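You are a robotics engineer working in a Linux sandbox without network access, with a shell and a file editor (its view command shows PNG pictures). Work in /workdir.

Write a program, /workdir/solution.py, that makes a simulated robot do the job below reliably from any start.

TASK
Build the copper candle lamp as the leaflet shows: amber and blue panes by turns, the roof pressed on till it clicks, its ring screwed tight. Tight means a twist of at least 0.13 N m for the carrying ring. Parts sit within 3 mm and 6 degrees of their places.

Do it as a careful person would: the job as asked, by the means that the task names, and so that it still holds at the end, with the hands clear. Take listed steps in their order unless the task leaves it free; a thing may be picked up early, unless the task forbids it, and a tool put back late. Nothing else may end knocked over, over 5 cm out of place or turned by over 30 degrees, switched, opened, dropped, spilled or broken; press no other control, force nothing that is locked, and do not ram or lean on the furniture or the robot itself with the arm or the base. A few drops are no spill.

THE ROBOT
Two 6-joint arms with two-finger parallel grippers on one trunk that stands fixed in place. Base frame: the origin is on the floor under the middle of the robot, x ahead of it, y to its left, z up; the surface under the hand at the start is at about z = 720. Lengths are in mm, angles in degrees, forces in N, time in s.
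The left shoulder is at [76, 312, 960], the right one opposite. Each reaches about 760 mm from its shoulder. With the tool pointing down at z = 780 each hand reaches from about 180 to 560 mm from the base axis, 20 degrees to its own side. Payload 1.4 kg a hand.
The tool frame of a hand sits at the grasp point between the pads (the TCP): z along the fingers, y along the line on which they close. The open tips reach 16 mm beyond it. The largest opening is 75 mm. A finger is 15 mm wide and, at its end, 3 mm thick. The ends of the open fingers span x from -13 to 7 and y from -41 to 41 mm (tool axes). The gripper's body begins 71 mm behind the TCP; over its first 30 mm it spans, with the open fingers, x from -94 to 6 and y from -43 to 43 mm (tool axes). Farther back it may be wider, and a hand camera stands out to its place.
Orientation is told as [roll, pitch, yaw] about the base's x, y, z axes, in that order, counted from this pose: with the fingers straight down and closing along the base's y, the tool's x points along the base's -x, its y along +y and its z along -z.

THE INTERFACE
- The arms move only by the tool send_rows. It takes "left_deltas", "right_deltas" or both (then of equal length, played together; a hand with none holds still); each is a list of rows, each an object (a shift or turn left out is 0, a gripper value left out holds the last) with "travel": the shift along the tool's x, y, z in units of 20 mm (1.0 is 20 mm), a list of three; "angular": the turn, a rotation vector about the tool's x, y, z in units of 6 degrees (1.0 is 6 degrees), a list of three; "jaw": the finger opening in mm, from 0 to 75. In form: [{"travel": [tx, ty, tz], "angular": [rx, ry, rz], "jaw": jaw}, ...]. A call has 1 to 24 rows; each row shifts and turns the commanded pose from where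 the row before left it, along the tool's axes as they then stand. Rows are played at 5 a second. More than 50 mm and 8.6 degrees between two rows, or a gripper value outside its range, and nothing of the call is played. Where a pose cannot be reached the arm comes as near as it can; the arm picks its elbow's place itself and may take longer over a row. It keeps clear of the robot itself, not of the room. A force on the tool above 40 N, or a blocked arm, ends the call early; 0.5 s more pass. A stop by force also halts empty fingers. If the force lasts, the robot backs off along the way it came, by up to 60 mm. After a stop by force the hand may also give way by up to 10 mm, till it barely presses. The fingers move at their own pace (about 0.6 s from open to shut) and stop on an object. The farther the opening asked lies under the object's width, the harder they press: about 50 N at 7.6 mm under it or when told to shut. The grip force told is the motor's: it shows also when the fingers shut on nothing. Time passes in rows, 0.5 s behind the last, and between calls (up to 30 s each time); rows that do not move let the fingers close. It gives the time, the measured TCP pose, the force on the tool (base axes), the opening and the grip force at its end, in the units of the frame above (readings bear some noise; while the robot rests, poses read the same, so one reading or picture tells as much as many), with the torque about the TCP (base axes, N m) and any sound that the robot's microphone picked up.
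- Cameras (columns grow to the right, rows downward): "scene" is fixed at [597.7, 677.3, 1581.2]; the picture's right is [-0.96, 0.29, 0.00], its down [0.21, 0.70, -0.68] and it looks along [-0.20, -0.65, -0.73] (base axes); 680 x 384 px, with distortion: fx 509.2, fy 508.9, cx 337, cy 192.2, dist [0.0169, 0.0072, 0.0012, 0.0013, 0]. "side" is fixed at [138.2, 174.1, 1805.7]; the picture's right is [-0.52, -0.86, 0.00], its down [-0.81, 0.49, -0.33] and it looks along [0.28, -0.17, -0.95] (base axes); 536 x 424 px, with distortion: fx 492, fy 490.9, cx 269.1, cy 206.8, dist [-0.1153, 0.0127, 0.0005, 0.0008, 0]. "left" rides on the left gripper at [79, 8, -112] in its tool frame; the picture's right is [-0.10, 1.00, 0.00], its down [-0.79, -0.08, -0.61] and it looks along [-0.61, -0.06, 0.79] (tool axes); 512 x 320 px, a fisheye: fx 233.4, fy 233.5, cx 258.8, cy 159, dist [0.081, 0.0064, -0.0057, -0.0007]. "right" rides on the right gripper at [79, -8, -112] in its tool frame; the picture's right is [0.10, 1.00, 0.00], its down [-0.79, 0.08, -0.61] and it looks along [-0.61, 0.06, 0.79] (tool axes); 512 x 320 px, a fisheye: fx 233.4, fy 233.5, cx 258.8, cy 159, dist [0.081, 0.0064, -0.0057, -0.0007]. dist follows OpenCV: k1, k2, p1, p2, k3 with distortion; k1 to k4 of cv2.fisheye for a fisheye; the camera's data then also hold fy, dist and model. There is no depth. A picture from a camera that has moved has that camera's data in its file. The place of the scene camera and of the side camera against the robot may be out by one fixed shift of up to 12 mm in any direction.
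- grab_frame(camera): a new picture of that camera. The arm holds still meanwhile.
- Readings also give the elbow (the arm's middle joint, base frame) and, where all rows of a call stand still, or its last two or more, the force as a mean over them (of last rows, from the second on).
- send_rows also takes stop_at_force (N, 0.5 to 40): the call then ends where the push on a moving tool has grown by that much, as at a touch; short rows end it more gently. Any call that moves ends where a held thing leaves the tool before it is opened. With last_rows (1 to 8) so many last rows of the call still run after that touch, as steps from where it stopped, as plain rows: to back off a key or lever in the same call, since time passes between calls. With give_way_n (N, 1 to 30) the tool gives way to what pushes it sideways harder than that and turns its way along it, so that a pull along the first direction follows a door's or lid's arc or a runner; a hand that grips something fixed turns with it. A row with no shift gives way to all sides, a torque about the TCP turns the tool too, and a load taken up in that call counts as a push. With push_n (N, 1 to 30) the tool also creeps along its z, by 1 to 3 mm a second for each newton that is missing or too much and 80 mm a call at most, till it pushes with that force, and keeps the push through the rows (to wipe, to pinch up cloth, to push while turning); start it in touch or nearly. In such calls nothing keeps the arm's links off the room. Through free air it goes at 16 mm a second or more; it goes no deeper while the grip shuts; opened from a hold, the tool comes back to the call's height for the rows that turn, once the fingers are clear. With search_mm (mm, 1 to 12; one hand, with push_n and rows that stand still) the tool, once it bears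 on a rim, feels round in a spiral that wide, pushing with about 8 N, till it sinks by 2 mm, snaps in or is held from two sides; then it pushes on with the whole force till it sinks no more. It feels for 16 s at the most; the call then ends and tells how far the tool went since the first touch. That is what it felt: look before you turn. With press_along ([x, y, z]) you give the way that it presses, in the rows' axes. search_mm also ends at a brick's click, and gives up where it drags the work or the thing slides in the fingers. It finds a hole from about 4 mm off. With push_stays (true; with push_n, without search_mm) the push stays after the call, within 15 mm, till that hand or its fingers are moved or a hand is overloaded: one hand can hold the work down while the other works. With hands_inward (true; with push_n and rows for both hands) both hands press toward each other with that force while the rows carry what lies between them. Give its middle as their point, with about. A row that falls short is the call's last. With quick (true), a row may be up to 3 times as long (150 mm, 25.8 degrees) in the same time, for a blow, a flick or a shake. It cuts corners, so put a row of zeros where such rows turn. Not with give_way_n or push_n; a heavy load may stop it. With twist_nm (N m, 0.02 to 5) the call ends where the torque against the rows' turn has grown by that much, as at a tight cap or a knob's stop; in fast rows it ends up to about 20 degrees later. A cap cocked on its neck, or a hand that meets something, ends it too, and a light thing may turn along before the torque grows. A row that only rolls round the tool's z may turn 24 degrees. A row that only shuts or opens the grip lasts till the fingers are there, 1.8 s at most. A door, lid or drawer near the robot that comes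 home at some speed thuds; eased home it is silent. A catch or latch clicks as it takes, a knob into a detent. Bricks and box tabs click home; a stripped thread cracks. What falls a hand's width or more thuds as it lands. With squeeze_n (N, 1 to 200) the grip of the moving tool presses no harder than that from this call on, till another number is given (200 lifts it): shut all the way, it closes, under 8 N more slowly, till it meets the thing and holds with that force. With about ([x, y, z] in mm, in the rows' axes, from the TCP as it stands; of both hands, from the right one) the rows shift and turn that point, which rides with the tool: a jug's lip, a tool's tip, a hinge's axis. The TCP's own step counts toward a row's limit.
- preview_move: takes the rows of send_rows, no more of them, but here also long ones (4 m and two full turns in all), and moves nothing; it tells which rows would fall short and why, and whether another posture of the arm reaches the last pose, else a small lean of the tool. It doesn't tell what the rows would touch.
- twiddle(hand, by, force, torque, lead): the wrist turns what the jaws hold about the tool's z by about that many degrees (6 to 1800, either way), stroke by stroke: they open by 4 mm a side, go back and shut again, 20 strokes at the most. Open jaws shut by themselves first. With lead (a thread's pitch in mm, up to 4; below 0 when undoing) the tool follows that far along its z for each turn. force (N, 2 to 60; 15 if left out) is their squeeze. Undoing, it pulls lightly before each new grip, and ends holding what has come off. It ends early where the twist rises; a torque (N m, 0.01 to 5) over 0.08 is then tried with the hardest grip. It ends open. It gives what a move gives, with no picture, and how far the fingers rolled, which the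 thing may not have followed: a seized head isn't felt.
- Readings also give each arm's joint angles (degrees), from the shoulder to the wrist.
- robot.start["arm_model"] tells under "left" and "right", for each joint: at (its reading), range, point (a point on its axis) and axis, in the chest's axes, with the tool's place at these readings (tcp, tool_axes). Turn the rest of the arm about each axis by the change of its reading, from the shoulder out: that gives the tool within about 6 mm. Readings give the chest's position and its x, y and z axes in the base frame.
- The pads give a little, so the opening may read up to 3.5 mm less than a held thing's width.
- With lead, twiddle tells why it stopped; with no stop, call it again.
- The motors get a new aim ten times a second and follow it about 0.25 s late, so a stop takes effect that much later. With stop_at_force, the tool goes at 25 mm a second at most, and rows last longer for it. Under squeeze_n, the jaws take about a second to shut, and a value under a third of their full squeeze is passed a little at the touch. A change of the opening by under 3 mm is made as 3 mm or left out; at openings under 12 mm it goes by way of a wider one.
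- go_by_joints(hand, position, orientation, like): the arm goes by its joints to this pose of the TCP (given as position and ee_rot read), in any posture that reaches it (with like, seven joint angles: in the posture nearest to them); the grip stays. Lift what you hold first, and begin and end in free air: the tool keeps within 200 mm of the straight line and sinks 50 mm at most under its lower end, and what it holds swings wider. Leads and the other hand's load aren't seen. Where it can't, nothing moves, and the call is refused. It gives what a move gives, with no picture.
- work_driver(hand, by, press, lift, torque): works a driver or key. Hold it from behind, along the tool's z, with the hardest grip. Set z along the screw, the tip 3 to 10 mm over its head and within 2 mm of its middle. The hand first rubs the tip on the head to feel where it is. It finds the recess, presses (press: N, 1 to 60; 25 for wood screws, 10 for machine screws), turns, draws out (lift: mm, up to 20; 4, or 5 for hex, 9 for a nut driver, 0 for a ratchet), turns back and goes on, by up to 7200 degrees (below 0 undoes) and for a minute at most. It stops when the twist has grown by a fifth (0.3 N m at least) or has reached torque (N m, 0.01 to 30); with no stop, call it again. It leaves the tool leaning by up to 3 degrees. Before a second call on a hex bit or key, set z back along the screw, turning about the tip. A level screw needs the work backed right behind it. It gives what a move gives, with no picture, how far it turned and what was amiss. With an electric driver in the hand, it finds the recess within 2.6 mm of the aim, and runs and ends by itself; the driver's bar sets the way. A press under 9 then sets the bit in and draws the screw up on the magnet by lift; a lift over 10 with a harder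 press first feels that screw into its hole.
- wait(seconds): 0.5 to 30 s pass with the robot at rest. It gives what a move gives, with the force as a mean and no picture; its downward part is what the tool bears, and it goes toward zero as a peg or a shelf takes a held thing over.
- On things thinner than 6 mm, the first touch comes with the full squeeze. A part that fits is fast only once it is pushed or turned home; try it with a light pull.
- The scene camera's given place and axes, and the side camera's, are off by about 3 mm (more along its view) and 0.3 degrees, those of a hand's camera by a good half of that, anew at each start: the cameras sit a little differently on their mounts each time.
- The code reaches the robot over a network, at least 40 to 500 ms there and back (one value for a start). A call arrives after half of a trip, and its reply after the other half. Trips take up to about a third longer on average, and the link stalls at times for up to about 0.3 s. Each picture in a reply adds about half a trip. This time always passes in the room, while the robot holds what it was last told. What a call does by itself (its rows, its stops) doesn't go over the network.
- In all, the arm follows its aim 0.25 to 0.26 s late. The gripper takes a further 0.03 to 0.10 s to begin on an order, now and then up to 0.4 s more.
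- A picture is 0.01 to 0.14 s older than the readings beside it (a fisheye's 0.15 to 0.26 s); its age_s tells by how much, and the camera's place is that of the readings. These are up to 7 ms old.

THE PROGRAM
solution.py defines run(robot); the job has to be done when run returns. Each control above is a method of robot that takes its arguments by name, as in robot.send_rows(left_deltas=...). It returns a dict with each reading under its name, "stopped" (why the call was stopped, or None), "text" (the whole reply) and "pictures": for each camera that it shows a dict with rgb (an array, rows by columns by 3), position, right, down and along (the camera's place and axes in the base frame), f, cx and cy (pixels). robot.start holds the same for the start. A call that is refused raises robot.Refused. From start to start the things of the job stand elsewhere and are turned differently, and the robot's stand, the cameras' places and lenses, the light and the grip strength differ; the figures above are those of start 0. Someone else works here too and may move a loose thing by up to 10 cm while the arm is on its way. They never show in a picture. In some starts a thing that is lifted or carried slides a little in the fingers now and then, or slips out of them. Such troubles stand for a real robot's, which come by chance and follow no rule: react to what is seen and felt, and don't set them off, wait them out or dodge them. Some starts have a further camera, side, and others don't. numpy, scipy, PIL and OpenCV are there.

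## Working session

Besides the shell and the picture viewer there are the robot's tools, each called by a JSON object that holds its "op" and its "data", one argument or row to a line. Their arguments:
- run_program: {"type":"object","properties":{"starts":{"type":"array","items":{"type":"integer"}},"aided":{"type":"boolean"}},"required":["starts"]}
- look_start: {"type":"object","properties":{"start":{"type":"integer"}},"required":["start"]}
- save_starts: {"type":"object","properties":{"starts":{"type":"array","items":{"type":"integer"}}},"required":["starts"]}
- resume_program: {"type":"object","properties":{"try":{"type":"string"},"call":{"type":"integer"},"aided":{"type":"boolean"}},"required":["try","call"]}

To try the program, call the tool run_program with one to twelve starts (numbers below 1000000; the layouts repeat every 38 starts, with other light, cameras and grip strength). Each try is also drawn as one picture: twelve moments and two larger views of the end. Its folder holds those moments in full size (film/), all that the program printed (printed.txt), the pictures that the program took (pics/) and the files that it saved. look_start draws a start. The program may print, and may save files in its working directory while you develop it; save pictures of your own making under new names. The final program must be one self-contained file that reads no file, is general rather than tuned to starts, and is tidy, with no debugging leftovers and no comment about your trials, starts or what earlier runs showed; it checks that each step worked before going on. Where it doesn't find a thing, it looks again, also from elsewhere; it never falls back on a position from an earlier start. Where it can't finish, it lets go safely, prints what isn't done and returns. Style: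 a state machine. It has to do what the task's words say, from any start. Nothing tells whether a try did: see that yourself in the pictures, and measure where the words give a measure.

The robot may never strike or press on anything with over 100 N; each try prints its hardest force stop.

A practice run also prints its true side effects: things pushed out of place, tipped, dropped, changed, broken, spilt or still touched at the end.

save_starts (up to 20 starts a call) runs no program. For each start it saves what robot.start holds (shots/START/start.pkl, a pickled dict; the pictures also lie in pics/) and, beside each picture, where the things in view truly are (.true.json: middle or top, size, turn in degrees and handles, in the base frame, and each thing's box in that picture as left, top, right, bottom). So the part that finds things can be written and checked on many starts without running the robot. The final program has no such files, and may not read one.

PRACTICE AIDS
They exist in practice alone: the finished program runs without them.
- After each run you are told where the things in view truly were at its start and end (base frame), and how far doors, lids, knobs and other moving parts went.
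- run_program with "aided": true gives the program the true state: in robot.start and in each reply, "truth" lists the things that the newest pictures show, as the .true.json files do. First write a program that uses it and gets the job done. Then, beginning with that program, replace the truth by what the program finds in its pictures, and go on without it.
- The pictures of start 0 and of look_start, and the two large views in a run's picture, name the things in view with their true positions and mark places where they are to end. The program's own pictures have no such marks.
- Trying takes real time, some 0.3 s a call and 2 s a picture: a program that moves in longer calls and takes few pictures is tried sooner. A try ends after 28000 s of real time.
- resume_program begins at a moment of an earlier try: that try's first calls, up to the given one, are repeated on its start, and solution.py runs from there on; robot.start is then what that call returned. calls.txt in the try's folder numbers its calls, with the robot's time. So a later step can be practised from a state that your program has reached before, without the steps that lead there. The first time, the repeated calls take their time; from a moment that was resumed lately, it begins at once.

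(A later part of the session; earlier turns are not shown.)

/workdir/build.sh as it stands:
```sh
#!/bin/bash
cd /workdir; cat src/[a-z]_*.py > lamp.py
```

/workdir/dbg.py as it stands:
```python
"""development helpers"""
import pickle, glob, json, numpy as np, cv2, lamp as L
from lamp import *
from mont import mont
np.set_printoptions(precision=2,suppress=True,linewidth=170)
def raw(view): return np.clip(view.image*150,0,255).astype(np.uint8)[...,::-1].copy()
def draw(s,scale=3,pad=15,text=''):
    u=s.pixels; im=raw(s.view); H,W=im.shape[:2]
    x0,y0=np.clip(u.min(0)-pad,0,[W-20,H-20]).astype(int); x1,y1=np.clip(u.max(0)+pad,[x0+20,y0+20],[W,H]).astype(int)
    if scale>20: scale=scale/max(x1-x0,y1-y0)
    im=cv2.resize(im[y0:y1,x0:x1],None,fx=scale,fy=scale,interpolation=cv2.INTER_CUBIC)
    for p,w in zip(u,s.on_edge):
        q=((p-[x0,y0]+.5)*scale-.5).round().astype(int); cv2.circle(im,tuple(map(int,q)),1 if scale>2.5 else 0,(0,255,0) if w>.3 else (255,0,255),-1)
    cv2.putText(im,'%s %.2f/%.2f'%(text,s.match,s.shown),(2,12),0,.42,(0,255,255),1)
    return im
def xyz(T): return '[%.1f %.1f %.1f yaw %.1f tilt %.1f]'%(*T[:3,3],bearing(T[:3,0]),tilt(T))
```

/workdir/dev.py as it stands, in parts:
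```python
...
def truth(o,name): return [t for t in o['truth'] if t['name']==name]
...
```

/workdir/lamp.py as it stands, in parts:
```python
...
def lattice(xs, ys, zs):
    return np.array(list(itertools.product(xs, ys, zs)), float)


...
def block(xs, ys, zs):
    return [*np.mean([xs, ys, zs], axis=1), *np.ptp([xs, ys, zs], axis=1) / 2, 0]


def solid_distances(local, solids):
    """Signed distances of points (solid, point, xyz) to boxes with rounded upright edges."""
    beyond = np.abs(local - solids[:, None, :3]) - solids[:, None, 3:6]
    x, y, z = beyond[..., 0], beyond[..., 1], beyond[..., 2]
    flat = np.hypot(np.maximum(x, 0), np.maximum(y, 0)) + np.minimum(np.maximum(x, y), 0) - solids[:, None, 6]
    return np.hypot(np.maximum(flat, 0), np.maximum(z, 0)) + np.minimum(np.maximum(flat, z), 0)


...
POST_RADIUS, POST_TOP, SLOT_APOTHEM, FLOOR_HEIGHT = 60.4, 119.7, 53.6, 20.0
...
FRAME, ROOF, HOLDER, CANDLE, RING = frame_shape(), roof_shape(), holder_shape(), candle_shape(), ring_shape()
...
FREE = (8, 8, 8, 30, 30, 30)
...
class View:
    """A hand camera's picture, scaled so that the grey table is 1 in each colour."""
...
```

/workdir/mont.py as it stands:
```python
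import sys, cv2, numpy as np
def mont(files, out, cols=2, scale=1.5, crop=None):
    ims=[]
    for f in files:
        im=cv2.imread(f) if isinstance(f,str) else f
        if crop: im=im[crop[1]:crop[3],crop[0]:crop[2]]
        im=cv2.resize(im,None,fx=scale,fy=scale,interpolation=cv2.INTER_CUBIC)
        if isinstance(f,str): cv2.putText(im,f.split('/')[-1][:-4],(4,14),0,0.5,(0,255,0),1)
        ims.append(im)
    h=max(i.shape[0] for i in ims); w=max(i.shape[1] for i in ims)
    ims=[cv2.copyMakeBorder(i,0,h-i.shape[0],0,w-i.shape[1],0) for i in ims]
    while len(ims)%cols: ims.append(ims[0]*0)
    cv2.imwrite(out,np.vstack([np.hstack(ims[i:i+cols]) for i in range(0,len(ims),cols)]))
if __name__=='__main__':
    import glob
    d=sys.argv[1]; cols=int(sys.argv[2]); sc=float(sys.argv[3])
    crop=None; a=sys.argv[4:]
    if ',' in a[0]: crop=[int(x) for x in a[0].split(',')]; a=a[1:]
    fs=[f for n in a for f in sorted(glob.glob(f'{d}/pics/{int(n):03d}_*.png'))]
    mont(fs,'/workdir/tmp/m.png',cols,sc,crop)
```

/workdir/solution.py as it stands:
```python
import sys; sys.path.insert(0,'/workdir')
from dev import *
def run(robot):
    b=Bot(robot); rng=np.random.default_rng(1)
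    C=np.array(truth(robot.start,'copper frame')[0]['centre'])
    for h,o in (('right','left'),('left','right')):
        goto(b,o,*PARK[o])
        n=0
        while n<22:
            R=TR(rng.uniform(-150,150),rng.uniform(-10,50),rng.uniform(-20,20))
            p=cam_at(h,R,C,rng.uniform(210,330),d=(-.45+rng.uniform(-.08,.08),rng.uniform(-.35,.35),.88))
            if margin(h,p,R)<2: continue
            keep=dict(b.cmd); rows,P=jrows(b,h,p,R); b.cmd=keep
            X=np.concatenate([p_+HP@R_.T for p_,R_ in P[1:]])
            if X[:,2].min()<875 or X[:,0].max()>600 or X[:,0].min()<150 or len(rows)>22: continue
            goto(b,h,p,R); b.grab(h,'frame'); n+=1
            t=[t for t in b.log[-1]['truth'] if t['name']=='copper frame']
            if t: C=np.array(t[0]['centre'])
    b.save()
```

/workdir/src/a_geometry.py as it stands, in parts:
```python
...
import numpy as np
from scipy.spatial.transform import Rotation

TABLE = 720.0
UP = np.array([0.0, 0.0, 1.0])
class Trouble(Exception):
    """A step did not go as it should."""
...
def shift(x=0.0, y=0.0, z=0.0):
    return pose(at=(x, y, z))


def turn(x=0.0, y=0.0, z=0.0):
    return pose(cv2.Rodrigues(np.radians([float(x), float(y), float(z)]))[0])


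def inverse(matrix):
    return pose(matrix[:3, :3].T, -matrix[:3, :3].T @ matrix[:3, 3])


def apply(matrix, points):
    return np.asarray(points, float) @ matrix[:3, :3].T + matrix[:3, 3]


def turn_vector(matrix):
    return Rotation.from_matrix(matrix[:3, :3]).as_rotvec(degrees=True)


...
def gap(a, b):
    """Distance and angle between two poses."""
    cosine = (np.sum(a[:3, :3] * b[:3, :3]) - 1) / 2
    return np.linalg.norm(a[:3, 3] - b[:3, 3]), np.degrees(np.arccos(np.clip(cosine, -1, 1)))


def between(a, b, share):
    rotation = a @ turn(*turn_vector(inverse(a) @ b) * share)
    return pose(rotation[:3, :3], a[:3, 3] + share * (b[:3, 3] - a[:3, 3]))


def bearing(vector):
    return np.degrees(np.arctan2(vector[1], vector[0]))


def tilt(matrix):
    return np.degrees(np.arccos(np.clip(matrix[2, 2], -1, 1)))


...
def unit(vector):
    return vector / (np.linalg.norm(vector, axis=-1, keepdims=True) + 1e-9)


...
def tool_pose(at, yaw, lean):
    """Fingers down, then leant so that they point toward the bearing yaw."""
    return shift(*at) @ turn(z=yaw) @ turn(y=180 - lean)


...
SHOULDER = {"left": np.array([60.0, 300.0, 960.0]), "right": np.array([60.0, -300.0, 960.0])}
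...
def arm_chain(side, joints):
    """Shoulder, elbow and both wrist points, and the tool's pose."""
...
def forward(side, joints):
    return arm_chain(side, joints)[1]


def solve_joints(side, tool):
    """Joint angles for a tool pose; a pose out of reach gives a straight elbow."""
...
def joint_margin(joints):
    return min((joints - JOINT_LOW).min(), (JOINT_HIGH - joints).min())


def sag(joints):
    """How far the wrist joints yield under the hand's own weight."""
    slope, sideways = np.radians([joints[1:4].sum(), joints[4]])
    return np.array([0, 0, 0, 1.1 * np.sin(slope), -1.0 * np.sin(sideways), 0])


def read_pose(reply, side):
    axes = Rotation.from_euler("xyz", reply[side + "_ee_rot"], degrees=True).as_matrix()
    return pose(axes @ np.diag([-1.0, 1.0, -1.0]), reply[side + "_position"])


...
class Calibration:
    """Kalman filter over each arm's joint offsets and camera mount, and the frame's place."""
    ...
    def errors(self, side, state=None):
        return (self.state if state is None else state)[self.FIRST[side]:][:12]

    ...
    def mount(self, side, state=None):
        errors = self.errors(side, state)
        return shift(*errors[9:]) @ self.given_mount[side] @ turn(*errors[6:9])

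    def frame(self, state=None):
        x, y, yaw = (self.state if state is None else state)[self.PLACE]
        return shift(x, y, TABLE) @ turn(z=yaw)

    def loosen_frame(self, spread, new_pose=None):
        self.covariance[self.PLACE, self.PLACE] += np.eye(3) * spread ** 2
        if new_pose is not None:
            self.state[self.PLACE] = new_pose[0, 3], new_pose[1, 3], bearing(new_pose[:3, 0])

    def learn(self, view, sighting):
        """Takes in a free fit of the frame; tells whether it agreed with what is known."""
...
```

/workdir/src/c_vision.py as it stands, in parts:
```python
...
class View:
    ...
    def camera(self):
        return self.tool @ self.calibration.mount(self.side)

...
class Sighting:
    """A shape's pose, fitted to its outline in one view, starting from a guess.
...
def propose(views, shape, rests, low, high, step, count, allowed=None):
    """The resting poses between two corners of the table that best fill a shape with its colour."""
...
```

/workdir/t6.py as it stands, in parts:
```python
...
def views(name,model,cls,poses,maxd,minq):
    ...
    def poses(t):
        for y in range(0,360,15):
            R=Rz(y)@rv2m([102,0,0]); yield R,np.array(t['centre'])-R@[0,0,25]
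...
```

```bash
cd /workdir
sed -i 's/ARM_SPREAD = .*/ARM_SPREAD = [0.5, 0.7, 0.7, 2.8, 0.7, 2.6, 0.2, 0.2, 0.2, 1.2, 1.2, 1.5]/; s/ARM_NOISE = .*/ARM_NOISE = [0.2, 0.2, 0.2, 0.9, 0.9, 0.9]/' src/a_geometry.py
cat > src/d_motion.py <<'E'
# ---------------------------------------------------------------- keeping clear

FINGER_EDGE = [(16, -8), (8, -15), (0, -22), (-10, -30), (-20, -40), (-30, -52), (-40, -70), (-50, -94)]
FINGER = np.array([(x, y, z) for z, back in FINGER_EDGE for y in (0, 3 + 0.28 * (16 - z))
                   for x in np.linspace(back, 6, int((6 - back) / 11) + 2)])
HAND_BODY = np.vstack([np.c_[lattice(np.linspace(-78, -10, 4), np.linspace(-30, 30, 4), (-80,)), np.full(16, 18)],
                       [(-44, 0, -115, 32), (-44, 0, -145, 32), (10, 0, -110, 22), (45, 0, -115, 22),
                        (80, -10, -120, 24), (80, 10, -120, 24)]])
OPEN = 75.0


class Thing:
    def __init__(self, shape, where):
        self.shape, self.pose = shape, where

    @property
    def centre(self):
        return apply(self.pose, self.shape.centre)


class Room:
    """What is known to stand on the table, and the bounds of the space that is known to be free."""

    def __init__(self):
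        self.things = {}
        self.right, self.left, self.back = -305.0, 400.0, 560.0
        self.top = TABLE + POST_TOP + 10

    def widen_to_things(self):
        for thing in self.things.values():
            outline = apply(thing.pose, thing.shape.hull)
            self.right = min(self.right, thing.centre[1] - 85, outline[:, 1].min() - 15)
            self.left = max(self.left, outline[:, 1].max() + 80)
            self.back = max(self.back, outline[:, 0].max())
        self.top = TABLE

    def gauge(self, ignore=(), extra=()):
        """A function that gives each point's distance to the nearest obstacle."""
        fixed = [block((170, 2000), (-2000, self.right), (0, 2000)), block((-500, 160), (-450, 450), (0, 895)),
                 block((180, 2000), (self.left, 2000), (0, TABLE + 160))]
        if "table" not in ignore:
            fixed.append(block((170, 2000), (-2000, 2000), (0, self.top)))
        leaflet = shift(self.back, 0, TABLE) @ turn(y=33)
        groups = [(np.eye(4), fixed), (leaflet, [block((0, 500), (-2000, 2000), (-50, 340))])]
        things = [thing for name, thing in self.things.items() if name not in ignore] + list(extra)
        groups += [(thing.pose, thing.shape.solids) for thing in things]
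        frames = np.array([inverse(where) for where, solids in groups for _ in solids])
        solids = np.vstack([solids for _, solids in groups])
        turns, shifts = frames[:, :3, :3].transpose(0, 2, 1), frames[:, None, :3, 3]
        return lambda points: solid_distances(points @ turns + shifts, solids).min(0)


class Arm:
    """One arm, commanded in calibrated poses."""

    def __init__(self, job, side):
        self.job, self.side = job, side
        self.aim_joints = self.read_joints
        self.held = self.held_name = None

    def reading(self, name):
        return self.job.reply[f"{self.side}_{name}"]

    @property
    def read_joints(self):
        return solve_joints(self.side, read_pose(self.job.reply, self.side))

    @property
    def pose(self):
        return self.job.calibration.tool(self.side, self.read_joints)

    @property
    def aim(self):
        return self.job.calibration.tool(self.side, self.aim_joints)

    @property
    def other(self):
        return self.job.arms["left" if self.side == "right" else "right"]

    def joints_for(self, tool):
        return self.job.calibration.joints_for(self.side, tool)

    def margin(self, *tools):
        return min(joint_margin(self.joints_for(tool)) for tool in tools)

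    def spheres(self, joints, opening, load):
        """Centres and radii of spheres that cover the arm, the hand and a load given in the tool's frame."""
        links, tool = arm_chain(self.side, joints + self.job.calibration.errors(self.side)[:6] + sag(joints))
        finger = FINGER + [0, opening / 2, 0]
        bare = [finger, finger * [1, -1, 1]] + ([apply(load.pose, load.shape.hull)] if load else [])
        bare = np.vstack(bare)
        links = np.vstack([np.linspace(links[0], links[1], 5)[2:], np.linspace(links[1], links[2], 8)[1:], links[3:]])
        return (np.vstack([links, apply(tool, np.vstack([HAND_BODY[:, :3], bare]))]),
                np.r_[np.full(len(links), 34.0), HAND_BODY[:, 3], np.zeros(len(bare))])

    def gauge(self, opening=None, load=None, ignore=(), extra=()):
        """A function that gives the free space round the arm at given joint angles."""
        opening = self.reading("opening") if opening is None else opening
        distances = self.job.room.gauge(ignore, extra)
        other = self.other
        centres, radii = other.spheres(other.read_joints, other.reading("opening"), other.held)
        keep = (radii > 0) | (np.arange(len(radii)) % 5 == 0)
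        centres, radii = centres[keep], radii[keep]

        def free_space(joints):
            points, sizes = self.spheres(joints, opening, load)
            room = (distances(points) - sizes).min()
            return room if "arm" in ignore else min(room, (cdist(points, centres) - radii - sizes[:, None]).min() - 15)
        return free_space

    # -- moving

    def play(self, path, **options):
        """Plays a list of joint angles, one row each; returns why it stopped, if it did."""
        while path:
            part, path = path[:24], path[24:]
            tools = [forward(self.side, joints) for joints in [self.aim_joints] + part]
            steps = [inverse(a) @ b for a, b in zip(tools, tools[1:])]
            rows = [{"travel": list(step[:3, 3] / 20), "angular": list(turn_vector(step) / 6)} for step in steps]
            stopped = self.send(rows, **options)
            if stopped:
                return stopped
            self.aim_joints = part[-1]
        return None

    def send(self, rows, **options):
        self.job.reply = self.job.robot.send_rows(**{self.side + "_deltas": rows}, **options)
        if self.job.reply["stopped"]:
            for arm in self.job.arms.values():
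                arm.aim_joints = arm.read_joints
        return self.job.reply["stopped"]

    def glide(self, *goals, speed=60.0, spin=25.0, rest=0, **options):
        """Moves on straight lines from the last aim through the goals."""
        path, last = [], self.aim
        for goal in goals:
            length, angle = gap(last, goal)
            count = int(np.ceil(max(5 * length / speed, 5 * angle / spin, 1)))
            path += [self.joints_for(between(last, goal, (k + 1) / count)) for k in range(count)]
            last = goal
        if min(joint_margin(joints) for joints in path) < min(0, joint_margin(self.aim_joints)) - 1.5:
            raise Trouble(f"the {self.side} arm can't reach along its line")
        return self.play(path + path[-1:] * rest, **options)

    def stretch(self, a, b, step, angle):
        """Joint angles from a to b, with the hand's points at most a step apart."""
        ends = [forward(self.side, a + share * (b - a)) for share in np.linspace(0, 1, 7)]
        length, turned = np.max([gap(p, q) for p, q in zip(ends, ends[1:])], axis=0) * 6.3
        count = int(np.ceil(max(length / step, turned / angle, 1)))
        return [a + (b - a) * (k + 1) / count for k in range(count)]

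    def route(self, goal, free_space, wanted=22.0):
        """Corner points (joint angles) of a free way to the goal: straight, or up and over."""
        start, end = self.read_joints, self.joints_for(goal)
        ends = [(forward(self.side, joints), free_space(joints) - 1.5) for joints in (start, end)]
        verdicts = {}

        def free(joints):
            tool = forward(self.side, joints)
            return free_space(joints) >= min(wanted, *(room + 0.1 * max(sum(gap(tool, at)) - 15, 0) for at, room in ends))

        def passable(a, b):
            key = (tuple(a), tuple(b))
            if key not in verdicts:
                steps = self.stretch(a, b, 10, 4)
                verdicts[key] = all(free(joints) for joints in steps[::4] + steps)
            return verdicts[key]

        def corners(joints):
            tool = forward(self.side, joints)
            inward = unit((SHOULDER[self.side] - tool[:3, 3]) * [1, 1, 0])
            moves = [up * UP + back * inward + aside * np.cross(UP, inward) for up in (30, 70, 120, 180, 240)
                     for back in (0, 40, 90, 150) for aside in (0, -70, 70)]
            found = [solve_joints(self.side, shift(*move) @ tool) for move in moves]
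            return [joints] + [each for each in found if joint_margin(each) > 1.5]

        def length(way):
            return sum(np.linalg.norm((b - a) * [1, 1, 1, 0.5, 0.5, 0.3]) + 3 * np.any(a != b) for a, b in zip(way, way[1:]))

        if passable(start, end):
            return [start, end]
        ways = sorted(([start, a, b, end] for a in corners(start) for b in corners(end)), key=length)
        neutral = np.array([-25.0 * np.sign(SHOULDER[self.side][1]), 0, 85, 70, 0, 0])
        ways = ways[:600] + [[start, a, neutral, b, end] for _, a, b, _ in ways[:600]]
        for way in ways:
            legs = list(zip(way, way[1:]))
            if all(passable(a, b) for a, b in legs[:1] + legs[:0:-1]):
                return way
        raise Trouble(f"the {self.side} arm finds no free way")

    def travel(self, goal, ignore=()):
        """Goes to a pose by a free way."""
        way = self.route(goal, self.gauge(load=self.held, ignore=ignore))
        step, angle = (22, 6) if self.held else (32, 7.5)
        path = [joints for a, b in zip(way, way[1:]) for joints in self.stretch(a, b, step, angle)]
        self.aim_joints = way[0]
        if self.play(path + path[-1:]):
            raise Trouble(f"the {self.side} arm was stopped on its way")

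    def jaws(self, opening, squeeze=200):
        self.send([{"jaw": float(opening)}], squeeze_n=squeeze)
        return self.reading("opening")

    # -- looking

    def look(self):
        picture = self.job.robot.grab_frame(camera=self.side)["pictures"][self.side]
        return View(self.side, picture, self.job.calibration)

    def viewpoints(self, target, distance, yaws=range(-90, 91, 15), leans=(0, 10, 20, 30, 40), ignore=()):
        """Free poses from which the camera sees a point beside the fingers; yaws count from the arm's own line."""
        free_space = self.gauge(load=self.held, ignore=ignore)
        line = bearing(target - SHOULDER[self.side])
        in_tool = self.job.calibration.mount(self.side)[:3, 3] + distance * np.array([-0.29, 0.0, 0.957])
        for yaw, lean in itertools.product(yaws, leans):
            tool = tool_pose(target, line + yaw, lean) @ shift(*-in_tool)
            if self.margin(tool) > 3 and free_space(self.joints_for(tool)) > 20:
                yield tool


E
sed -i 's/^from scipy.spatial.transform import Rotation/from scipy.spatial.distance import cdist\nfrom scipy.spatial.transform import Rotation/' src/a_geometry.py
cat > src/e_job.py <<'E'
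# ---------------------------------------------------------------- the job

class Job:
    def __init__(self, robot):
        self.robot, self.reply = robot, robot.start
        self.calibration, self.room = Calibration(robot.start), Room()
        self.arms = {side: Arm(self, side) for side in SHOULDER}
        self.views = []

    def park(self, arm):
        sign = np.sign(SHOULDER[arm.side][1])
        arm.travel(tool_pose((300, 235 * sign if sign < 0 else 380, 1010), -15 * sign if sign < 0 else 0, 10))

    def survey(self):
        for arm in self.arms.values():
            self.park(arm)
        for arm in self.arms.values():
            sign = np.sign(SHOULDER[arm.side][1])
            for x, y, yaw, lean in ((250, 200, -15, 0), (330, 140, 15, 15), (340, 170, -40, 15), (280, 30, -70, 5), (370, 40, -10, 20)):
                arm.travel(tool_pose((x, y * sign, 1000), yaw * sign, lean))
                self.views.append(arm.look())
            self.park(arm)
E
./build.sh; cat > sim0.py <<'E'
"""kinematic stand-in for the robot, to test planning offline"""
from dbg import *
class Fake:
    def __init__(s,n):
        s.start=pickle.load(open(f'/workdir/shots/{n}/start.pkl','rb')); s.o=dict(s.start); s.rows=0
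    def send_rows(s,**k):
        for side in SHOULDER:
            T=read_pose(s.o,side)
            for r in k.get(side+'_deltas',[]):
                t=np.array(r.get('travel',[0,0,0]))*20; a=np.array(r.get('angular',[0,0,0]))*6
                assert np.linalg.norm(t)<50 and np.linalg.norm(a)<8.6,(t,a)
                T=T@shift(*t)@turn(*a); s.rows+=1
                if 'jaw' in r: s.o[side+'_opening']=r['jaw']
            s.o[side+'_position']=list(T[:3,3]); s.o[side+'_ee_rot']=Rotation.from_matrix(T[:3,:3]@np.diag([-1,1,-1.])).as_euler('xyz',degrees=True)
        s.o['stopped']=None; return dict(s.o)
    def grab_frame(s,camera): return s.start
if __name__=='__main__':
  import time
  for n in range(38):
    f=Fake(n); j=Job(f); t=time.time()
    try: j.survey()
    except Trouble as e: print(n,e,[xyz(a.pose) for a in j.arms.values()],len(j.views))
    print(n,f.rows,'%.1f'%(time.time()-t),end='; ')
E
python3 sim0.py
```

```text
0 116 0.2; 1 118 0.2; 2 119 0.2; 3 117 0.2; 4 120 0.2; 5 120 0.2; 6 120 0.2; 7 121 0.2; 8 121 0.2; 9 117 0.2; 10 120 0.2; 11 118 0.2; 12 116 0.2; 13 120 0.2; 14 117 0.2; 15 121 0.2; 16 118 0.2; 17 118 0.2; 18 119 0.2; 19 118 0.2; 20 119 0.2; 21 118 0.2; 22 116 0.2; 23 120 0.2; 24 123 0.3; 25 121 0.2; 26 122 0.2; 27 120 0.2; 28 119 0.2; 29 120 0.2; 30 122 0.2; 31 117 0.2; 32 118 0.2; 33 118 0.2; 34 119 0.2; 35 115 0.2; 36 117 0.2; 37 121 0.2; 
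```

```bash
cd /workdir; cat >> src/e_job.py <<'E'
    def sight_frame(self, view, near, span):
        guesses = propose([view], FRAME, FRAME.rests, near[:2] - span, near[:2] + span, 6, 3)
        sightings = [Sighting(view, FRAME, guess, FREE, (10, 7, 5, 3, 2, 2)) for _, guess in guesses]
        sightings = [each for each in sightings if each.match > 0.6 and each.shown > 0.55 and tilt(each.pose) < 12]
        return max(sightings, key=lambda each: each.match * each.shown, default=None)

    def calibrate(self):
        first = [self.sight_frame(view, np.array([450.0, 0.0]), 240) for view in self.views]
        best = max(filter(None, first), key=lambda each: each.match * each.shown)
        self.calibration.loosen_frame(0, best.pose)
        self.calibration.learn(best.view, best)
        for view in self.views:
            sighting = view is not best.view and self.sight_frame(view, self.calibration.frame()[:3, 3], 50)
            if sighting:
                self.calibration.learn(view, sighting)
        for arm in self.arms.values():
            used = []
            for _ in range(4):
                spots = list(arm.viewpoints(apply(self.calibration.frame(), FRAME.centre), 270))
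                spot = max(spots, key=lambda tool: min([gap(tool, old)[1] for old in used], default=-gap(tool, arm.pose)[1]))
                used.append(spot)
                arm.travel(spot)
                self.views.append(arm.look())
                sighting = self.sight_frame(self.views[-1], self.calibration.frame()[:3, 3], 130)
                if sighting:
                    self.calibration.learn(self.views[-1], sighting)
            self.park(arm)
E
./build.sh; cat > proxy.py <<'E'
from dbg import *
import traceback
class Proxy:
    """counts calls, keeps replies"""
    def __init__(s,robot,first=0):
        s.r=robot; s.start=robot.start; s.Refused=robot.Refused; s.n=first; s.log=[('start',{},robot.start)]; s.truth={}
        s.note(robot.start)
    def note(s,o):
        new={}
        for t in o.get('truth') or []: new.setdefault(t['name'],[]).append(t)
        s.truth.update(new)
    def __getattr__(s,name):
        f=getattr(s.r,name)
        def call(**k):
            o=f(**k); s.n+=1; s.log.append((name,k,o)); s.note(o)
            if o.get('stopped'): print('  [%d] STOP'%s.n,o['stopped'])
            return o
        return call
    def save(s): pickle.dump(s.log,open('log.pkl','wb'))
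def guarded(robot,f):
    p=Proxy(robot)
    try: f(p)
    except Exception: traceback.print_exc(limit=-4)
    p.save()
E
cat > solution.py <<'E'
import sys; sys.path.insert(0,'/workdir')
from proxy import *
def go(p):
    j=Job(p); j.survey(); j.calibrate()
    print(j.calibration.state[:24].reshape(2,12),xyz(j.calibration.frame()),p.truth['copper frame'][0]['centre'])
    a=j.arms['left']; F=j.calibration.frame()
    if np.linalg.norm(F[:2,3]-[60,300])>530: return
    line=bearing(F[:3,3]-SHOULDER['left']); u=unit((F[:3,3]-SHOULDER['left'])*[1,1,0]); w=np.cross(UP,u)
    T=tool_pose(F[:3,3]-20*u+UP*195,line,12); a.travel(T); out=[]
    for d,st in ((w,[0,1,1,1,1,-.5,-.5,-.5,-.5,-.5,-.5,-.5]),(u,[-1,-1,-1,.5,.5,.5,.5]),(-UP,[5,5,-.5,-.5,-.5,-5])):
        for x in st:
            T=shift(*d*x)@T; a.glide(T,rest=1); v=a.look(); s=Sighting(v,FRAME,F,(.15,.15,.15,9,9,9),(6,4,2,2,2))
            B=np.array([w,u,UP]); c=FRAME.centre
            out.append(np.r_[B@T[:3,3],B@(a.pose-T)[:3,3],B@(v.tool-T)[:3,3],B@((v.tool-T)[:3,3]+apply(F,c)-apply(s.pose,c)),s.match])
    out=np.array(out); out[:,:3]-=out[0,:3]; print('cmd(tan,rad,z) | reading-cmd | picture-cmd | vision-cmd'); print(out.round(1))
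def run(robot): guarded(robot,go)
E
```

```text
(no output)
```

{"op": "run_program", "data": {
  "starts": [12,7,31,13],
  "aided": true
}}

```text
start 12: the program ran to its end; ended at 124 s after 93 calls; force stops 0; side effects: none; picture: runs/007_start12/film.png
truly, at the start (base frame, mm): copper frame middle [364.0, 62.0, 780.0], turned 24.0 degrees; candle holder middle [247.0, 263.0, 743.0], turned 94.0 degrees; short candle middle [216.0, 70.0, 750.0], turned 133.0 degrees; amber pane middle [335.0, 329.0, 777.0], turned -91.0 degrees; blue pane middle [334.0, 243.0, 777.0], turned -91.0 degrees; amber pane middle [384.0, 242.0, 777.0], turned -91.0 degrees; blue pane middle [385.0, 328.0, 777.0], turned -91.0 degrees; amber pane middle [435.0, 328.0, 777.0], turned -91.0 degrees; blue pane middle [434.0, 242.0, 777.0], turned -91.0 degrees; copper roof middle [451.0, -133.0, 765.0], turned 177.0 degrees; carrying ring middle [349.0, -257.0, 728.0], turned -149.0 degrees; pane rack middle [384.0, 285.0, 732.0], turned -91.0 degrees; cedar rail middle [445.0, 540.0, 801.0], turned -90.0 degrees; button peg middle [340.0, 540.0, 748.0], turned 180.0 degrees; button peg middle [390.0, 540.0, 748.0], turned 180.0 degrees; cedar rail middle [505.0, 540.0, 801.0], turned -90.0 degrees
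truly, at the end (base frame, mm): copper frame middle [452.0, 25.0, 780.0], turned 23.0 degrees; candle holder middle [247.0, 263.0, 743.0], turned 94.0 degrees; short candle middle [216.0, 70.0, 750.0], turned 133.0 degrees; amber pane middle [335.0, 329.0, 777.0], turned -91.0 degrees; blue pane middle [334.0, 243.0, 777.0], turned -91.0 degrees; amber pane middle [384.0, 242.0, 777.0], turned -91.0 degrees; blue pane middle [385.0, 328.0, 777.0], turned -91.0 degrees; amber pane middle [435.0, 328.0, 777.0], turned -91.0 degrees; blue pane middle [434.0, 242.0, 777.0], turned -91.0 degrees; copper roof middle [451.0, -133.0, 765.0], turned 177.0 degrees; carrying ring middle [349.0, -257.0, 728.0], turned -149.0 degrees; pane rack middle [384.0, 285.0, 732.0], turned -91.0 degrees; candle lamp leaflet middle [656.0, 53.0, 853.0], turned -90.0 degrees
[[-0.27 -0.32  0.87  1.24 -1.03  0.17  0.    0.05  0.04 -1.95 -0.14  3.46]
 [ 0.09  0.6  -0.18  3.25 -2.81  3.69 -0.05  0.23  0.01  2.28  2.6  -1.18]] [353.4 58.9 720.0 yaw 23.9 tilt 0.0] [452.0, 25.0, 780.0]
cmd(tan,rad,z) | reading-cmd | picture-cmd | vision-cmd
[[  0.    0.    0.   -0.6  -0.5   1.4  -0.9  -0.7   1.1   1.   -1.    1.4   0. ]
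 [  1.    0.    0.   -1.   -0.5   1.6  -1.4  -0.8   1.2  -0.2  -1.4   1.7   0. ]
 [  2.    0.    0.   -1.6   0.    1.6  -1.7  -0.4   1.6  -3.4  -1.2   1.1   0. ]
 [  3.    0.    0.   -1.1   0.3   1.7  -1.4   0.    1.4   0.3  -0.5   1.4   0. ]
 [  4.    0.    0.   -0.5   1.3   1.7  -0.8   0.6   1.6   1.    2.9   4.1   0. ]
 [  3.5   0.    0.    0.    1.3   1.8  -0.3   0.7   1.7  -0.2   1.2   1.9   0. ]
 [  3.    0.    0.    0.4   1.3   1.7  -0.    0.7   1.5  -8.1   2.2   7.7   0. ]
 [  2.5   0.    0.   -0.4   1.3   1.2  -0.6   0.9   1.1  -6.7   3.8   5.4   0. ]
 [  2.    0.    0.    0.1   1.3   1.2  -0.1   0.9   1.1  -8.6  -2.1  -3.6   0. ]
 [  1.5   0.    0.    0.7   1.4   1.2   0.4   1.    1.   -8.2  -2.2  -6.7   0. ]
 [  1.    0.    0.   -0.3   1.6   1.4  -0.2   1.3   1.2  -7.9  -1.1  -1.8   0. ]
 [  0.5   0.    0.    0.2   1.7   1.4   0.3   1.3   1.2  -8.2  -3.2  -0.9   0. ]
 [  0.5  -1.    0.    0.5   1.2   0.    0.1   0.8   0.   -7.7  -2.2  -4.9   0. ]
 [  0.5  -2.    0.   -0.2   1.4   0.2  -0.5   1.    0.4  -8.   -1.    0.4   0. ]
 [  0.5  -3.    0.    0.1   1.4   0.2  -0.1   0.8   0.1  -6.9   1.9  -7.5   0. ]
 [  0.5  -2.5   0.    0.1   0.9   0.2  -0.1   0.3   0.1  -8.1  -1.6  -4.    0. ]
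 [  0.5  -2.    0.    0.4   0.9   0.5   0.1   0.2   0.4  -7.7  -0.6  -0.8   0. ]
 [  0.5  -1.5   0.    0.4   0.3   0.7   0.1  -0.2   0.4  -8.9  -4.   -5.2   0. ]
 [  0.5  -1.    0.   -0.   -0.2   0.7  -0.3  -0.7   0.3  -8.   -2.3  -7.1   0. ]
 [  0.5  -1.   -5.    0.6   0.6   2.5   0.1   0.2   2.2  -7.7  -0.4  -0.7   0. ]
 [  0.5  -1.  -10.   -0.1   0.    1.3  -0.2  -0.6   1.2  -7.3  -0.3  -6.8   0. ]
 [  0.5  -1.   -9.5   0.2   0.5   1.1   0.   -0.1   1.   -8.   -1.7  -2.6   0. ]
 [  0.5  -1.   -9.    0.1   0.5   0.6   0.   -0.1   0.5  -8.   -1.4  -2.9   0. ]
 [  0.5  -1.   -8.5   0.1   0.6   0.3  -0.   -0.1   0.2  -8.8  -3.3  -6.4   0. ]
 [  0.5  -1.   -3.5  -0.2   1.1  -0.6  -0.3   0.6  -0.8  -7.1   1.   -4.8   0. ]]

start 7: the program ran to its end; ended at 74 s after 42 calls; force stops 0; side effects: none; picture: runs/007_start7/film.png
truly, at the start (base frame, mm): copper frame middle [571.0, 28.0, 780.0], turned -94.0 degrees; candle holder middle [429.0, 19.0, 743.0], turned 135.0 degrees; short candle middle [392.0, 82.0, 750.0], turned -144.0 degrees; amber pane middle [468.0, 303.0, 777.0], turned -105.0 degrees; blue pane middle [446.0, 220.0, 777.0], turned -105.0 degrees; amber pane middle [495.0, 207.0, 777.0], turned -105.0 degrees; blue pane middle [516.0, 290.0, 777.0], turned -105.0 degrees; amber pane middle [565.0, 278.0, 777.0], turned -105.0 degrees; blue pane middle [543.0, 195.0, 777.0], turned -105.0 degrees; copper roof middle [609.0, -180.0, 765.0], turned -105.0 degrees; carrying ring middle [472.0, -270.0, 728.0], turned 33.0 degrees; button peg middle [490.0, 540.0, 748.0], turned 180.0 degrees; button peg middle [540.0, 540.0, 748.0], turned 180.0 degrees; cedar rail middle [595.0, 540.0, 801.0], turned -90.0 degrees;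 drilled stile middle [440.0, 800.0, 738.0], turned -90.0 degrees; rail rack middle [575.0, 540.0, 733.0], turned -90.0 degrees
truly, at the end (base frame, mm): copper frame middle [571.0, 28.0, 780.0], turned -94.0 degrees; candle holder middle [429.0, 19.0, 743.0], turned 135.0 degrees; short candle middle [392.0, 82.0, 750.0], turned -144.0 degrees; amber pane middle [468.0, 303.0, 777.0], turned -105.0 degrees; blue pane middle [446.0, 220.0, 777.0], turned -105.0 degrees; amber pane middle [495.0, 207.0, 777.0], turned -105.0 degrees; blue pane middle [516.0, 290.0, 777.0], turned -105.0 degrees; amber pane middle [565.0, 278.0, 777.0], turned -105.0 degrees; blue pane middle [543.0, 195.0, 777.0], turned -105.0 degrees; copper roof middle [609.0, -180.0, 765.0], turned -105.0 degrees; carrying ring middle [472.0, -270.0, 728.0], turned 33.0 degrees; button peg middle [490.0, 540.0, 748.0], turned 180.0 degrees; pane rack middle [506.0, 249.0, 732.0], turned -105.0 degrees; button peg middle [540.0, 540.0, 748.0], turned 180.0 degrees; cedar rail middle [595.0, 540.0, 801.0], turned -90.0 degrees; rail rack middle [575.0, 540.0, 733.0], turned -90.0 degrees
[[ 0.06  0.39 -0.51 -0.21 -1.11 -2.38  0.01  0.11  0.04 -1.66  0.24  0.68]
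 [-0.41  0.21  0.14  0.16 -0.63  1.06 -0.13  0.05 -0.03 -3.08  1.18  2.22]] [570.7 22.9 720.0 yaw 25.8 tilt 0.0] [571.0, 28.0, 780.0]

start 31: the program ran to its end; ended at 72 s after 42 calls; force stops 0; side effects: none; picture: runs/007_start31/film.png
truly, at the start (base frame, mm): copper frame middle [525.0, -90.0, 780.0], turned 173.0 degrees; candle holder middle [448.0, -383.0, 743.0], turned -115.0 degrees; short candle middle [555.0, 18.0, 750.0], turned -96.0 degrees; amber pane middle [438.0, 227.0, 777.0], turned -88.0 degrees; blue pane middle [440.0, 141.0, 777.0], turned -88.0 degrees; amber pane middle [490.0, 143.0, 777.0], turned -88.0 degrees; blue pane middle [488.0, 228.0, 777.0], turned -88.0 degrees; amber pane middle [538.0, 230.0, 777.0], turned -88.0 degrees; blue pane middle [540.0, 144.0, 777.0], turned -88.0 degrees; copper roof middle [613.0, -290.0, 765.0], turned -84.0 degrees; carrying ring middle [452.0, -288.0, 745.0], turned -80.0 degrees; button peg middle [490.0, 440.0, 748.0], turned 180.0 degrees; drilled stile middle [440.0, 700.0, 738.0], turned -90.0 degrees; button peg middle [540.0, 440.0, 748.0], turned 180.0 degrees; cedar rail middle [595.0, 440.0, 801.0], turned -90.0 degrees; plain stile middle [515.0, 700.0, 738.0], turned -90.0 degrees
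truly, at the end (base frame, mm): copper frame middle [525.0, -90.0, 780.0], turned 173.0 degrees; candle holder middle [448.0, -383.0, 743.0], turned -115.0 degrees; short candle middle [555.0, 18.0, 750.0], turned -96.0 degrees; amber pane middle [438.0, 227.0, 777.0], turned -88.0 degrees; blue pane middle [440.0, 141.0, 777.0], turned -88.0 degrees; amber pane middle [490.0, 143.0, 777.0], turned -88.0 degrees; blue pane middle [488.0, 228.0, 777.0], turned -88.0 degrees; amber pane middle [538.0, 230.0, 777.0], turned -88.0 degrees; blue pane middle [540.0, 144.0, 777.0], turned -88.0 degrees; copper roof middle [613.0, -290.0, 765.0], turned -84.0 degrees; carrying ring middle [452.0, -288.0, 745.0], turned -80.0 degrees; button peg middle [490.0, 440.0, 748.0], turned 180.0 degrees; button peg middle [540.0, 440.0, 748.0], turned 180.0 degrees; cedar rail middle [595.0, 440.0, 801.0], turned -90.0 degrees; rail rack middle [575.0, 440.0, 733.0], turned -90.0 degrees; pane rack middle [489.0, 185.0, 732.0], turned -88.0 degrees
[[-1.49  0.28 -0.28 -2.2  -1.12 -0.78 -0.08  0.01  0.12 -2.95 -1.86 -0.01]
 [-1.77  0.83 -0.61  3.   -0.87 -1.95 -0.04 -0.03  0.08 -1.39 -1.49  1.36]] [520.9 -105.9 720.0 yaw 50.5 tilt 0.0] [525.0, -90.0, 780.0]

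start 13: the program ran to its end; ended at 114 s after 94 calls; force stops 0; side effects: none; picture: runs/007_start13/film.png
truly, at the start (base frame, mm): copper frame middle [322.0, -3.0, 780.0], turned -118.0 degrees; candle holder middle [399.0, -228.0, 743.0], turned 95.0 degrees; short candle middle [410.0, 147.0, 750.0], turned -34.0 degrees; amber pane middle [429.0, 335.0, 777.0], turned -101.0 degrees; blue pane middle [413.0, 251.0, 777.0], turned -101.0 degrees; amber pane middle [462.0, 242.0, 777.0], turned -101.0 degrees; blue pane middle [478.0, 326.0, 777.0], turned -101.0 degrees; amber pane middle [527.0, 317.0, 777.0], turned -101.0 degrees; blue pane middle [511.0, 232.0, 777.0], turned -101.0 degrees; copper roof middle [527.0, -86.0, 765.0], turned -94.0 degrees; carrying ring middle [385.0, -146.0, 728.0], turned -77.0 degrees; button peg middle [390.0, 640.0, 748.0], turned 180.0 degrees; button peg middle [440.0, 640.0, 748.0], turned 180.0 degrees; cedar rail middle [495.0, 640.0, 801.0], turned -90.0 degrees; rail rack middle [475.0, 640.0, 733.0], turned -90.0 degrees; cedar rail middle [555.0, 640.0, 801.0], turned -90.0 degrees
truly, at the end (base frame, mm): copper frame middle [322.0, -3.0, 780.0], turned -118.0 degrees; candle holder middle [399.0, -228.0, 743.0], turned 95.0 degrees; short candle middle [410.0, 147.0, 750.0], turned -34.0 degrees; amber pane middle [429.0, 335.0, 777.0], turned -101.0 degrees; blue pane middle [413.0, 251.0, 777.0], turned -101.0 degrees; amber pane middle [462.0, 242.0, 777.0], turned -101.0 degrees; blue pane middle [478.0, 326.0, 777.0], turned -101.0 degrees; amber pane middle [527.0, 317.0, 777.0], turned -101.0 degrees; blue pane middle [511.0, 232.0, 777.0], turned -101.0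 degrees; copper roof middle [527.0, -86.0, 765.0], turned -94.0 degrees; carrying ring middle [385.0, -146.0, 728.0], turned -77.0 degrees; pane rack middle [470.0, 284.0, 732.0], turned -101.0 degrees; candle lamp leaflet middle [715.0, 176.0, 853.0], turned -90.0 degrees
[[ 1.31  0.43 -0.14  2.54 -1.74 -0.56 -0.1  -0.02 -0.04  1.64  0.31  0.99]
 [ 0.55 -0.26  1.08 -0.15 -1.09 -0.02 -0.14 -0.09 -0.15 -1.66  1.09  1.1 ]] [316.3 -3.8 720.0 yaw 1.9 tilt 0.0] [322.0, -3.0, 780.0]
cmd(tan,rad,z) | reading-cmd | picture-cmd | vision-cmd
[[  0.    0.    0.    1.2   0.7   1.9   1.8   1.1   2.    2.    0.1   1.9   0.9]
 [  1.    0.    0.    1.    1.7   1.5   1.1   2.6   1.9   0.6   0.8   1.5   0.9]
 [  2.    0.    0.    1.    1.5   1.6   1.2   2.4   1.7   0.7   1.6   1.4   0.9]
 [  3.    0.    0.    0.5   1.5   1.5   0.8   2.5   1.6   0.3   1.5   1.4   0.9]
 [  4.    0.    0.    1.5   2.1   1.1   1.9   2.5   1.4   1.5   1.9   1.2   0.9]
 [  3.5   0.    0.    1.2   2.5   1.    1.4   3.1   1.1   2.1   2.3   1.1   0.9]
 [  3.    0.    0.    1.7   2.4   1.    1.9   3.    1.1   2.6   2.3   1.    0.9]
 [  2.5   0.    0.    1.2   2.7   0.9   1.5   3.1   0.9   3.2   2.4   0.9   0.9]
 [  2.    0.    0.    1.    2.4   0.7   1.3   3.1   0.7   3.4   2.3   0.8   0.9]
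 [  1.5   0.    0.    1.5   2.4   0.6   1.8   3.1   0.6   3.8   2.3   0.7   0.9]
 [  1.    0.    0.    1.9   2.3   0.5   2.2   3.1   0.6   4.3   2.2   0.6   0.9]
 [  0.5   0.    0.    2.5   2.2   0.5   2.7   3.    0.5   4.7   2.2   0.5   0.9]
 [  0.5  -1.    0.    2.3   2.8   0.3   2.6   3.5   0.4   4.7   2.6   0.1   0.9]
 [  0.5  -2.    0.    2.6   2.2  -0.6   3.    3.1  -0.5   4.4   2.   -1.3   0.9]
 [  0.5  -3.    0.    2.4   2.6  -0.7   2.6   3.1  -0.5   4.4   2.2  -1.2   0.9]
 [  0.5  -2.5   0.    2.4   2.   -0.7   2.6   2.5  -0.5   4.3   1.7  -1.2   0.9]
 [  0.5  -2.    0.    2.3   1.6  -0.8   2.4   2.1  -0.5   4.3   1.2  -1.1   0.9]
 [  0.5  -1.5   0.    2.4   1.2  -0.7   2.5   1.7  -0.5   4.3   0.8  -1.2   0.9]
 [  0.5  -1.    0.    2.3   2.4   0.5   2.5   3.2   0.5   4.4   2.4   0.3   0.9]
 [  0.5  -1.   -5.    2.1   1.6   1.6   2.5   2.3   1.8   4.3   1.7   1.9   0.9]
 [  0.5  -1.  -10.    1.9   1.    1.6   2.5   1.9   1.7   4.2   1.    1.8   0.9]
 [  0.5  -1.   -9.5   2.    0.9   1.    2.5   1.9   1.2   4.2   0.9   1.1   0.9]
 [  0.5  -1.   -9.    1.2   1.2   0.6   1.7   2.    0.8   3.6   1.    0.5   0.9]
 [  0.5  -1.   -8.5   1.5   1.3   0.2   2.1   2.1   0.3   3.5   1.1   0.2   0.9]
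 [  0.5  -1.   -3.5   1.5   3.3  -0.7   1.6   4.   -0.9   3.6   3.   -1.    0.9]]
```

```bash
cd /workdir
cat > t9.py <<'E'
from dbg import *
from scipy.optimize import least_squares
def views(run):
    log=pickle.load(open(run+'/log.pkl','rb')); cal=Calibration(log[0][2]); V=[]
    for name,k,o in log:
        if name=='grab_frame': v=View(k['camera'],o['pictures'][k['camera']],cal); v.truth=o.get('truth'); V.append(v)
    return log,cal,V
if __name__=='__main__':
 for s in (7,12,13,31):
  log,cal,V=views(f'runs/007_start{s}'); print(s,log[0][2]['chest position'],log[0][2]['chest axes'][0]); D={}
  for v in V[:18]:
    tr=[t for t in v.truth if t['name']=='copper frame']
    if not tr: continue
    tr=tr[0]; F=shift(*tr['centre'][:2],720)@turn(z=tr['yaw'])
    S=Job.sight_frame(None,v,F[:3,3],60)
    if S: P=S.pose@turn(z=60*round((tr['yaw']-bearing(S.pose[:3,0]))/60)); D.setdefault(v.side,[]).append(dict(q=v.joints,seen=inverse(v.camera)@P,F=F,M=cal.given_mount[v.side],m=(S.match,S.shown,np.linalg.norm(P[:3,3]-v.camera[:3,3]))))
  for side,d in D.items():
    def res(v,full=False):
        out=[]
        for x in d:
            P=forward(side,x['q']+v[:6]+sag(x['q']))@shift(*v[9:12])@x['M']@turn(*v[6:9])@x['seen']; F=shift(v[13],v[14])@x['F']@turn(z=v[12])
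            out.append(np.r_[turn_vector(P@inverse(F)),apply(P,FRAME.centre)-apply(F,FRAME.centre)])
        out=np.array(out)
        return out if full else np.r_[(out/[.2,.2,.2,.7,.7,.7]).ravel(),v/np.r_[[4]*6,[.2]*3,[1.5]*3,.3,.3,.3]]
    r=least_squares(res,np.zeros(15),loss='soft_l1'); o=res(r.x,True)
    print(' ',side,len(d),'rms',o.std(0),'off',r.x[:6].round(1),r.x[9:12].round(1))
    if s==31: print(np.c_[o,[x['m'] for x in d]].round(1))
E
python3 t9.py
```

```text
7 [0.0, 0.1, 960.2] [1.0, -0.0004, 0.0]
  left 9 rms [0.22 0.25 0.2  0.6  1.3  1.3 ] off [ 0.6  0.5 -0.7  0.1 -1.2 -2.5] [-1.  -0.  -0.4]
  right 9 rms [0.12 0.27 0.21 1.18 1.65 1.27] off [-0.1  0.9 -1.   0.7 -0.5  0.9] [-4.8  1.3  2.5]
12 [0.0, 0.1, 960.1] [1.0, -0.0004, 0.0]
  left 9 rms [0.17 0.09 0.23 1.34 1.48 1.12] off [ 1.   0.6 -0.7  1.7 -1.   0.5] [-2.8  0.2  4.8]
  right 9 rms [0.35 0.2  0.29 8.97 3.19 1.16] off [-0.7  2.  -0.6  2.  -3.2  3.2] [ 0.4  3.5 -8.6]
13 [0.2, 0.0, 959.9] [1.0, -0.0004, 0.0]
  left 8 rms [0.19 0.1  0.17 1.05 2.61 1.04] off [ 1.9  0.8 -0.9  2.8 -1.9 -0.5] [0.5 1.1 1.6]
  right 8 rms [0.37 0.25 0.12 0.86 2.34 0.61] off [-0.1  0.5 -0.2  0.2 -1.1 -0.3] [-1.7  1.7  1.9]
31 [0.1, -0.0, 959.9] [1.0, -0.0004, 0.0]
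  left 8 rms [0.24 0.56 0.17 1.32 1.36 1.71] off [-0.1  0.2  0.2 -1.8 -1.2 -1.1] [-1.8 -2.  -3.1]
[[ -0.    0.2  -0.2  -0.7  -2.5  -2.9   0.8   1.  518.2]
 [ -0.5   0.1   0.2  -3.    1.5  -1.    0.8   0.8 553.2]
 [ -0.1  -0.1  -0.1   1.2   0.3   1.5   0.9   0.6 508.8]
 [ -0.1   0.    0.3   0.8   0.3   0.8   0.9   1.  469.2]
 [  0.1  -0.2  -0.    1.2  -2.7   1.7   0.9   0.9 319.4]
 [ -0.6   1.4  -0.2   0.6  -0.1  -0.6   0.7   0.9 308.7]
 [  0.1   1.1   0.   -0.2  -0.2  -2.8   0.7   0.9 308. ]
 [ -0.2   0.8  -0.1   0.4  -0.4   0.8   0.8   0.9 312.9]]
  right 9 rms [0.14 0.28 0.12 1.89 2.28 1.66] off [-0.3  2.  -1.8  3.  -1.1 -2.2] [-4.6 -0.3  0.1]
[[  0.1  -0.1  -0.   -3.9  -2.5  -0.4   0.9   0.9 539. ]
 [ -0.1  -0.1   0.2  -0.3   0.5   2.1   0.9   0.8 471.3]
 [  0.3  -0.5  -0.1  -0.2  -1.8   0.4   0.9   0.7 475.3]
 [ -0.   -0.1   0.   -3.9   5.1   0.1   0.9   1.  464.5]
 [  0.   -0.2  -0.2  -0.3   0.6   1.    1.    0.9 439.7]
 [ -0.1   0.2   0.1   1.2  -0.2  -2.9   0.9   1.  328.8]
 [  0.   -0.1   0.1  -0.9  -0.4  -2.5   0.7   0.8 307.5]
 [ -0.2  -0.   -0.1  -0.3   0.4   1.2   0.9   0.9 305.1]
 [  0.2   0.6  -0.2   1.9  -3.3  -1.8   0.8   0.9 321.5]]
```

```bash
cd /workdir; cat > t10.py <<'E'
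from t9 import *
log,cal,V=views('runs/007_start31'); ims=[]
for v in [V[1],V[8]]+V[10:14]+V[15:17]:
    S=Job.sight_frame(None,v,np.array([525,-90.]),60); ims.append(draw(S,330,8))
mont(ims,'tmp/m.png',4,1)
E
python3 t10.py
```

```text
(no output)
```

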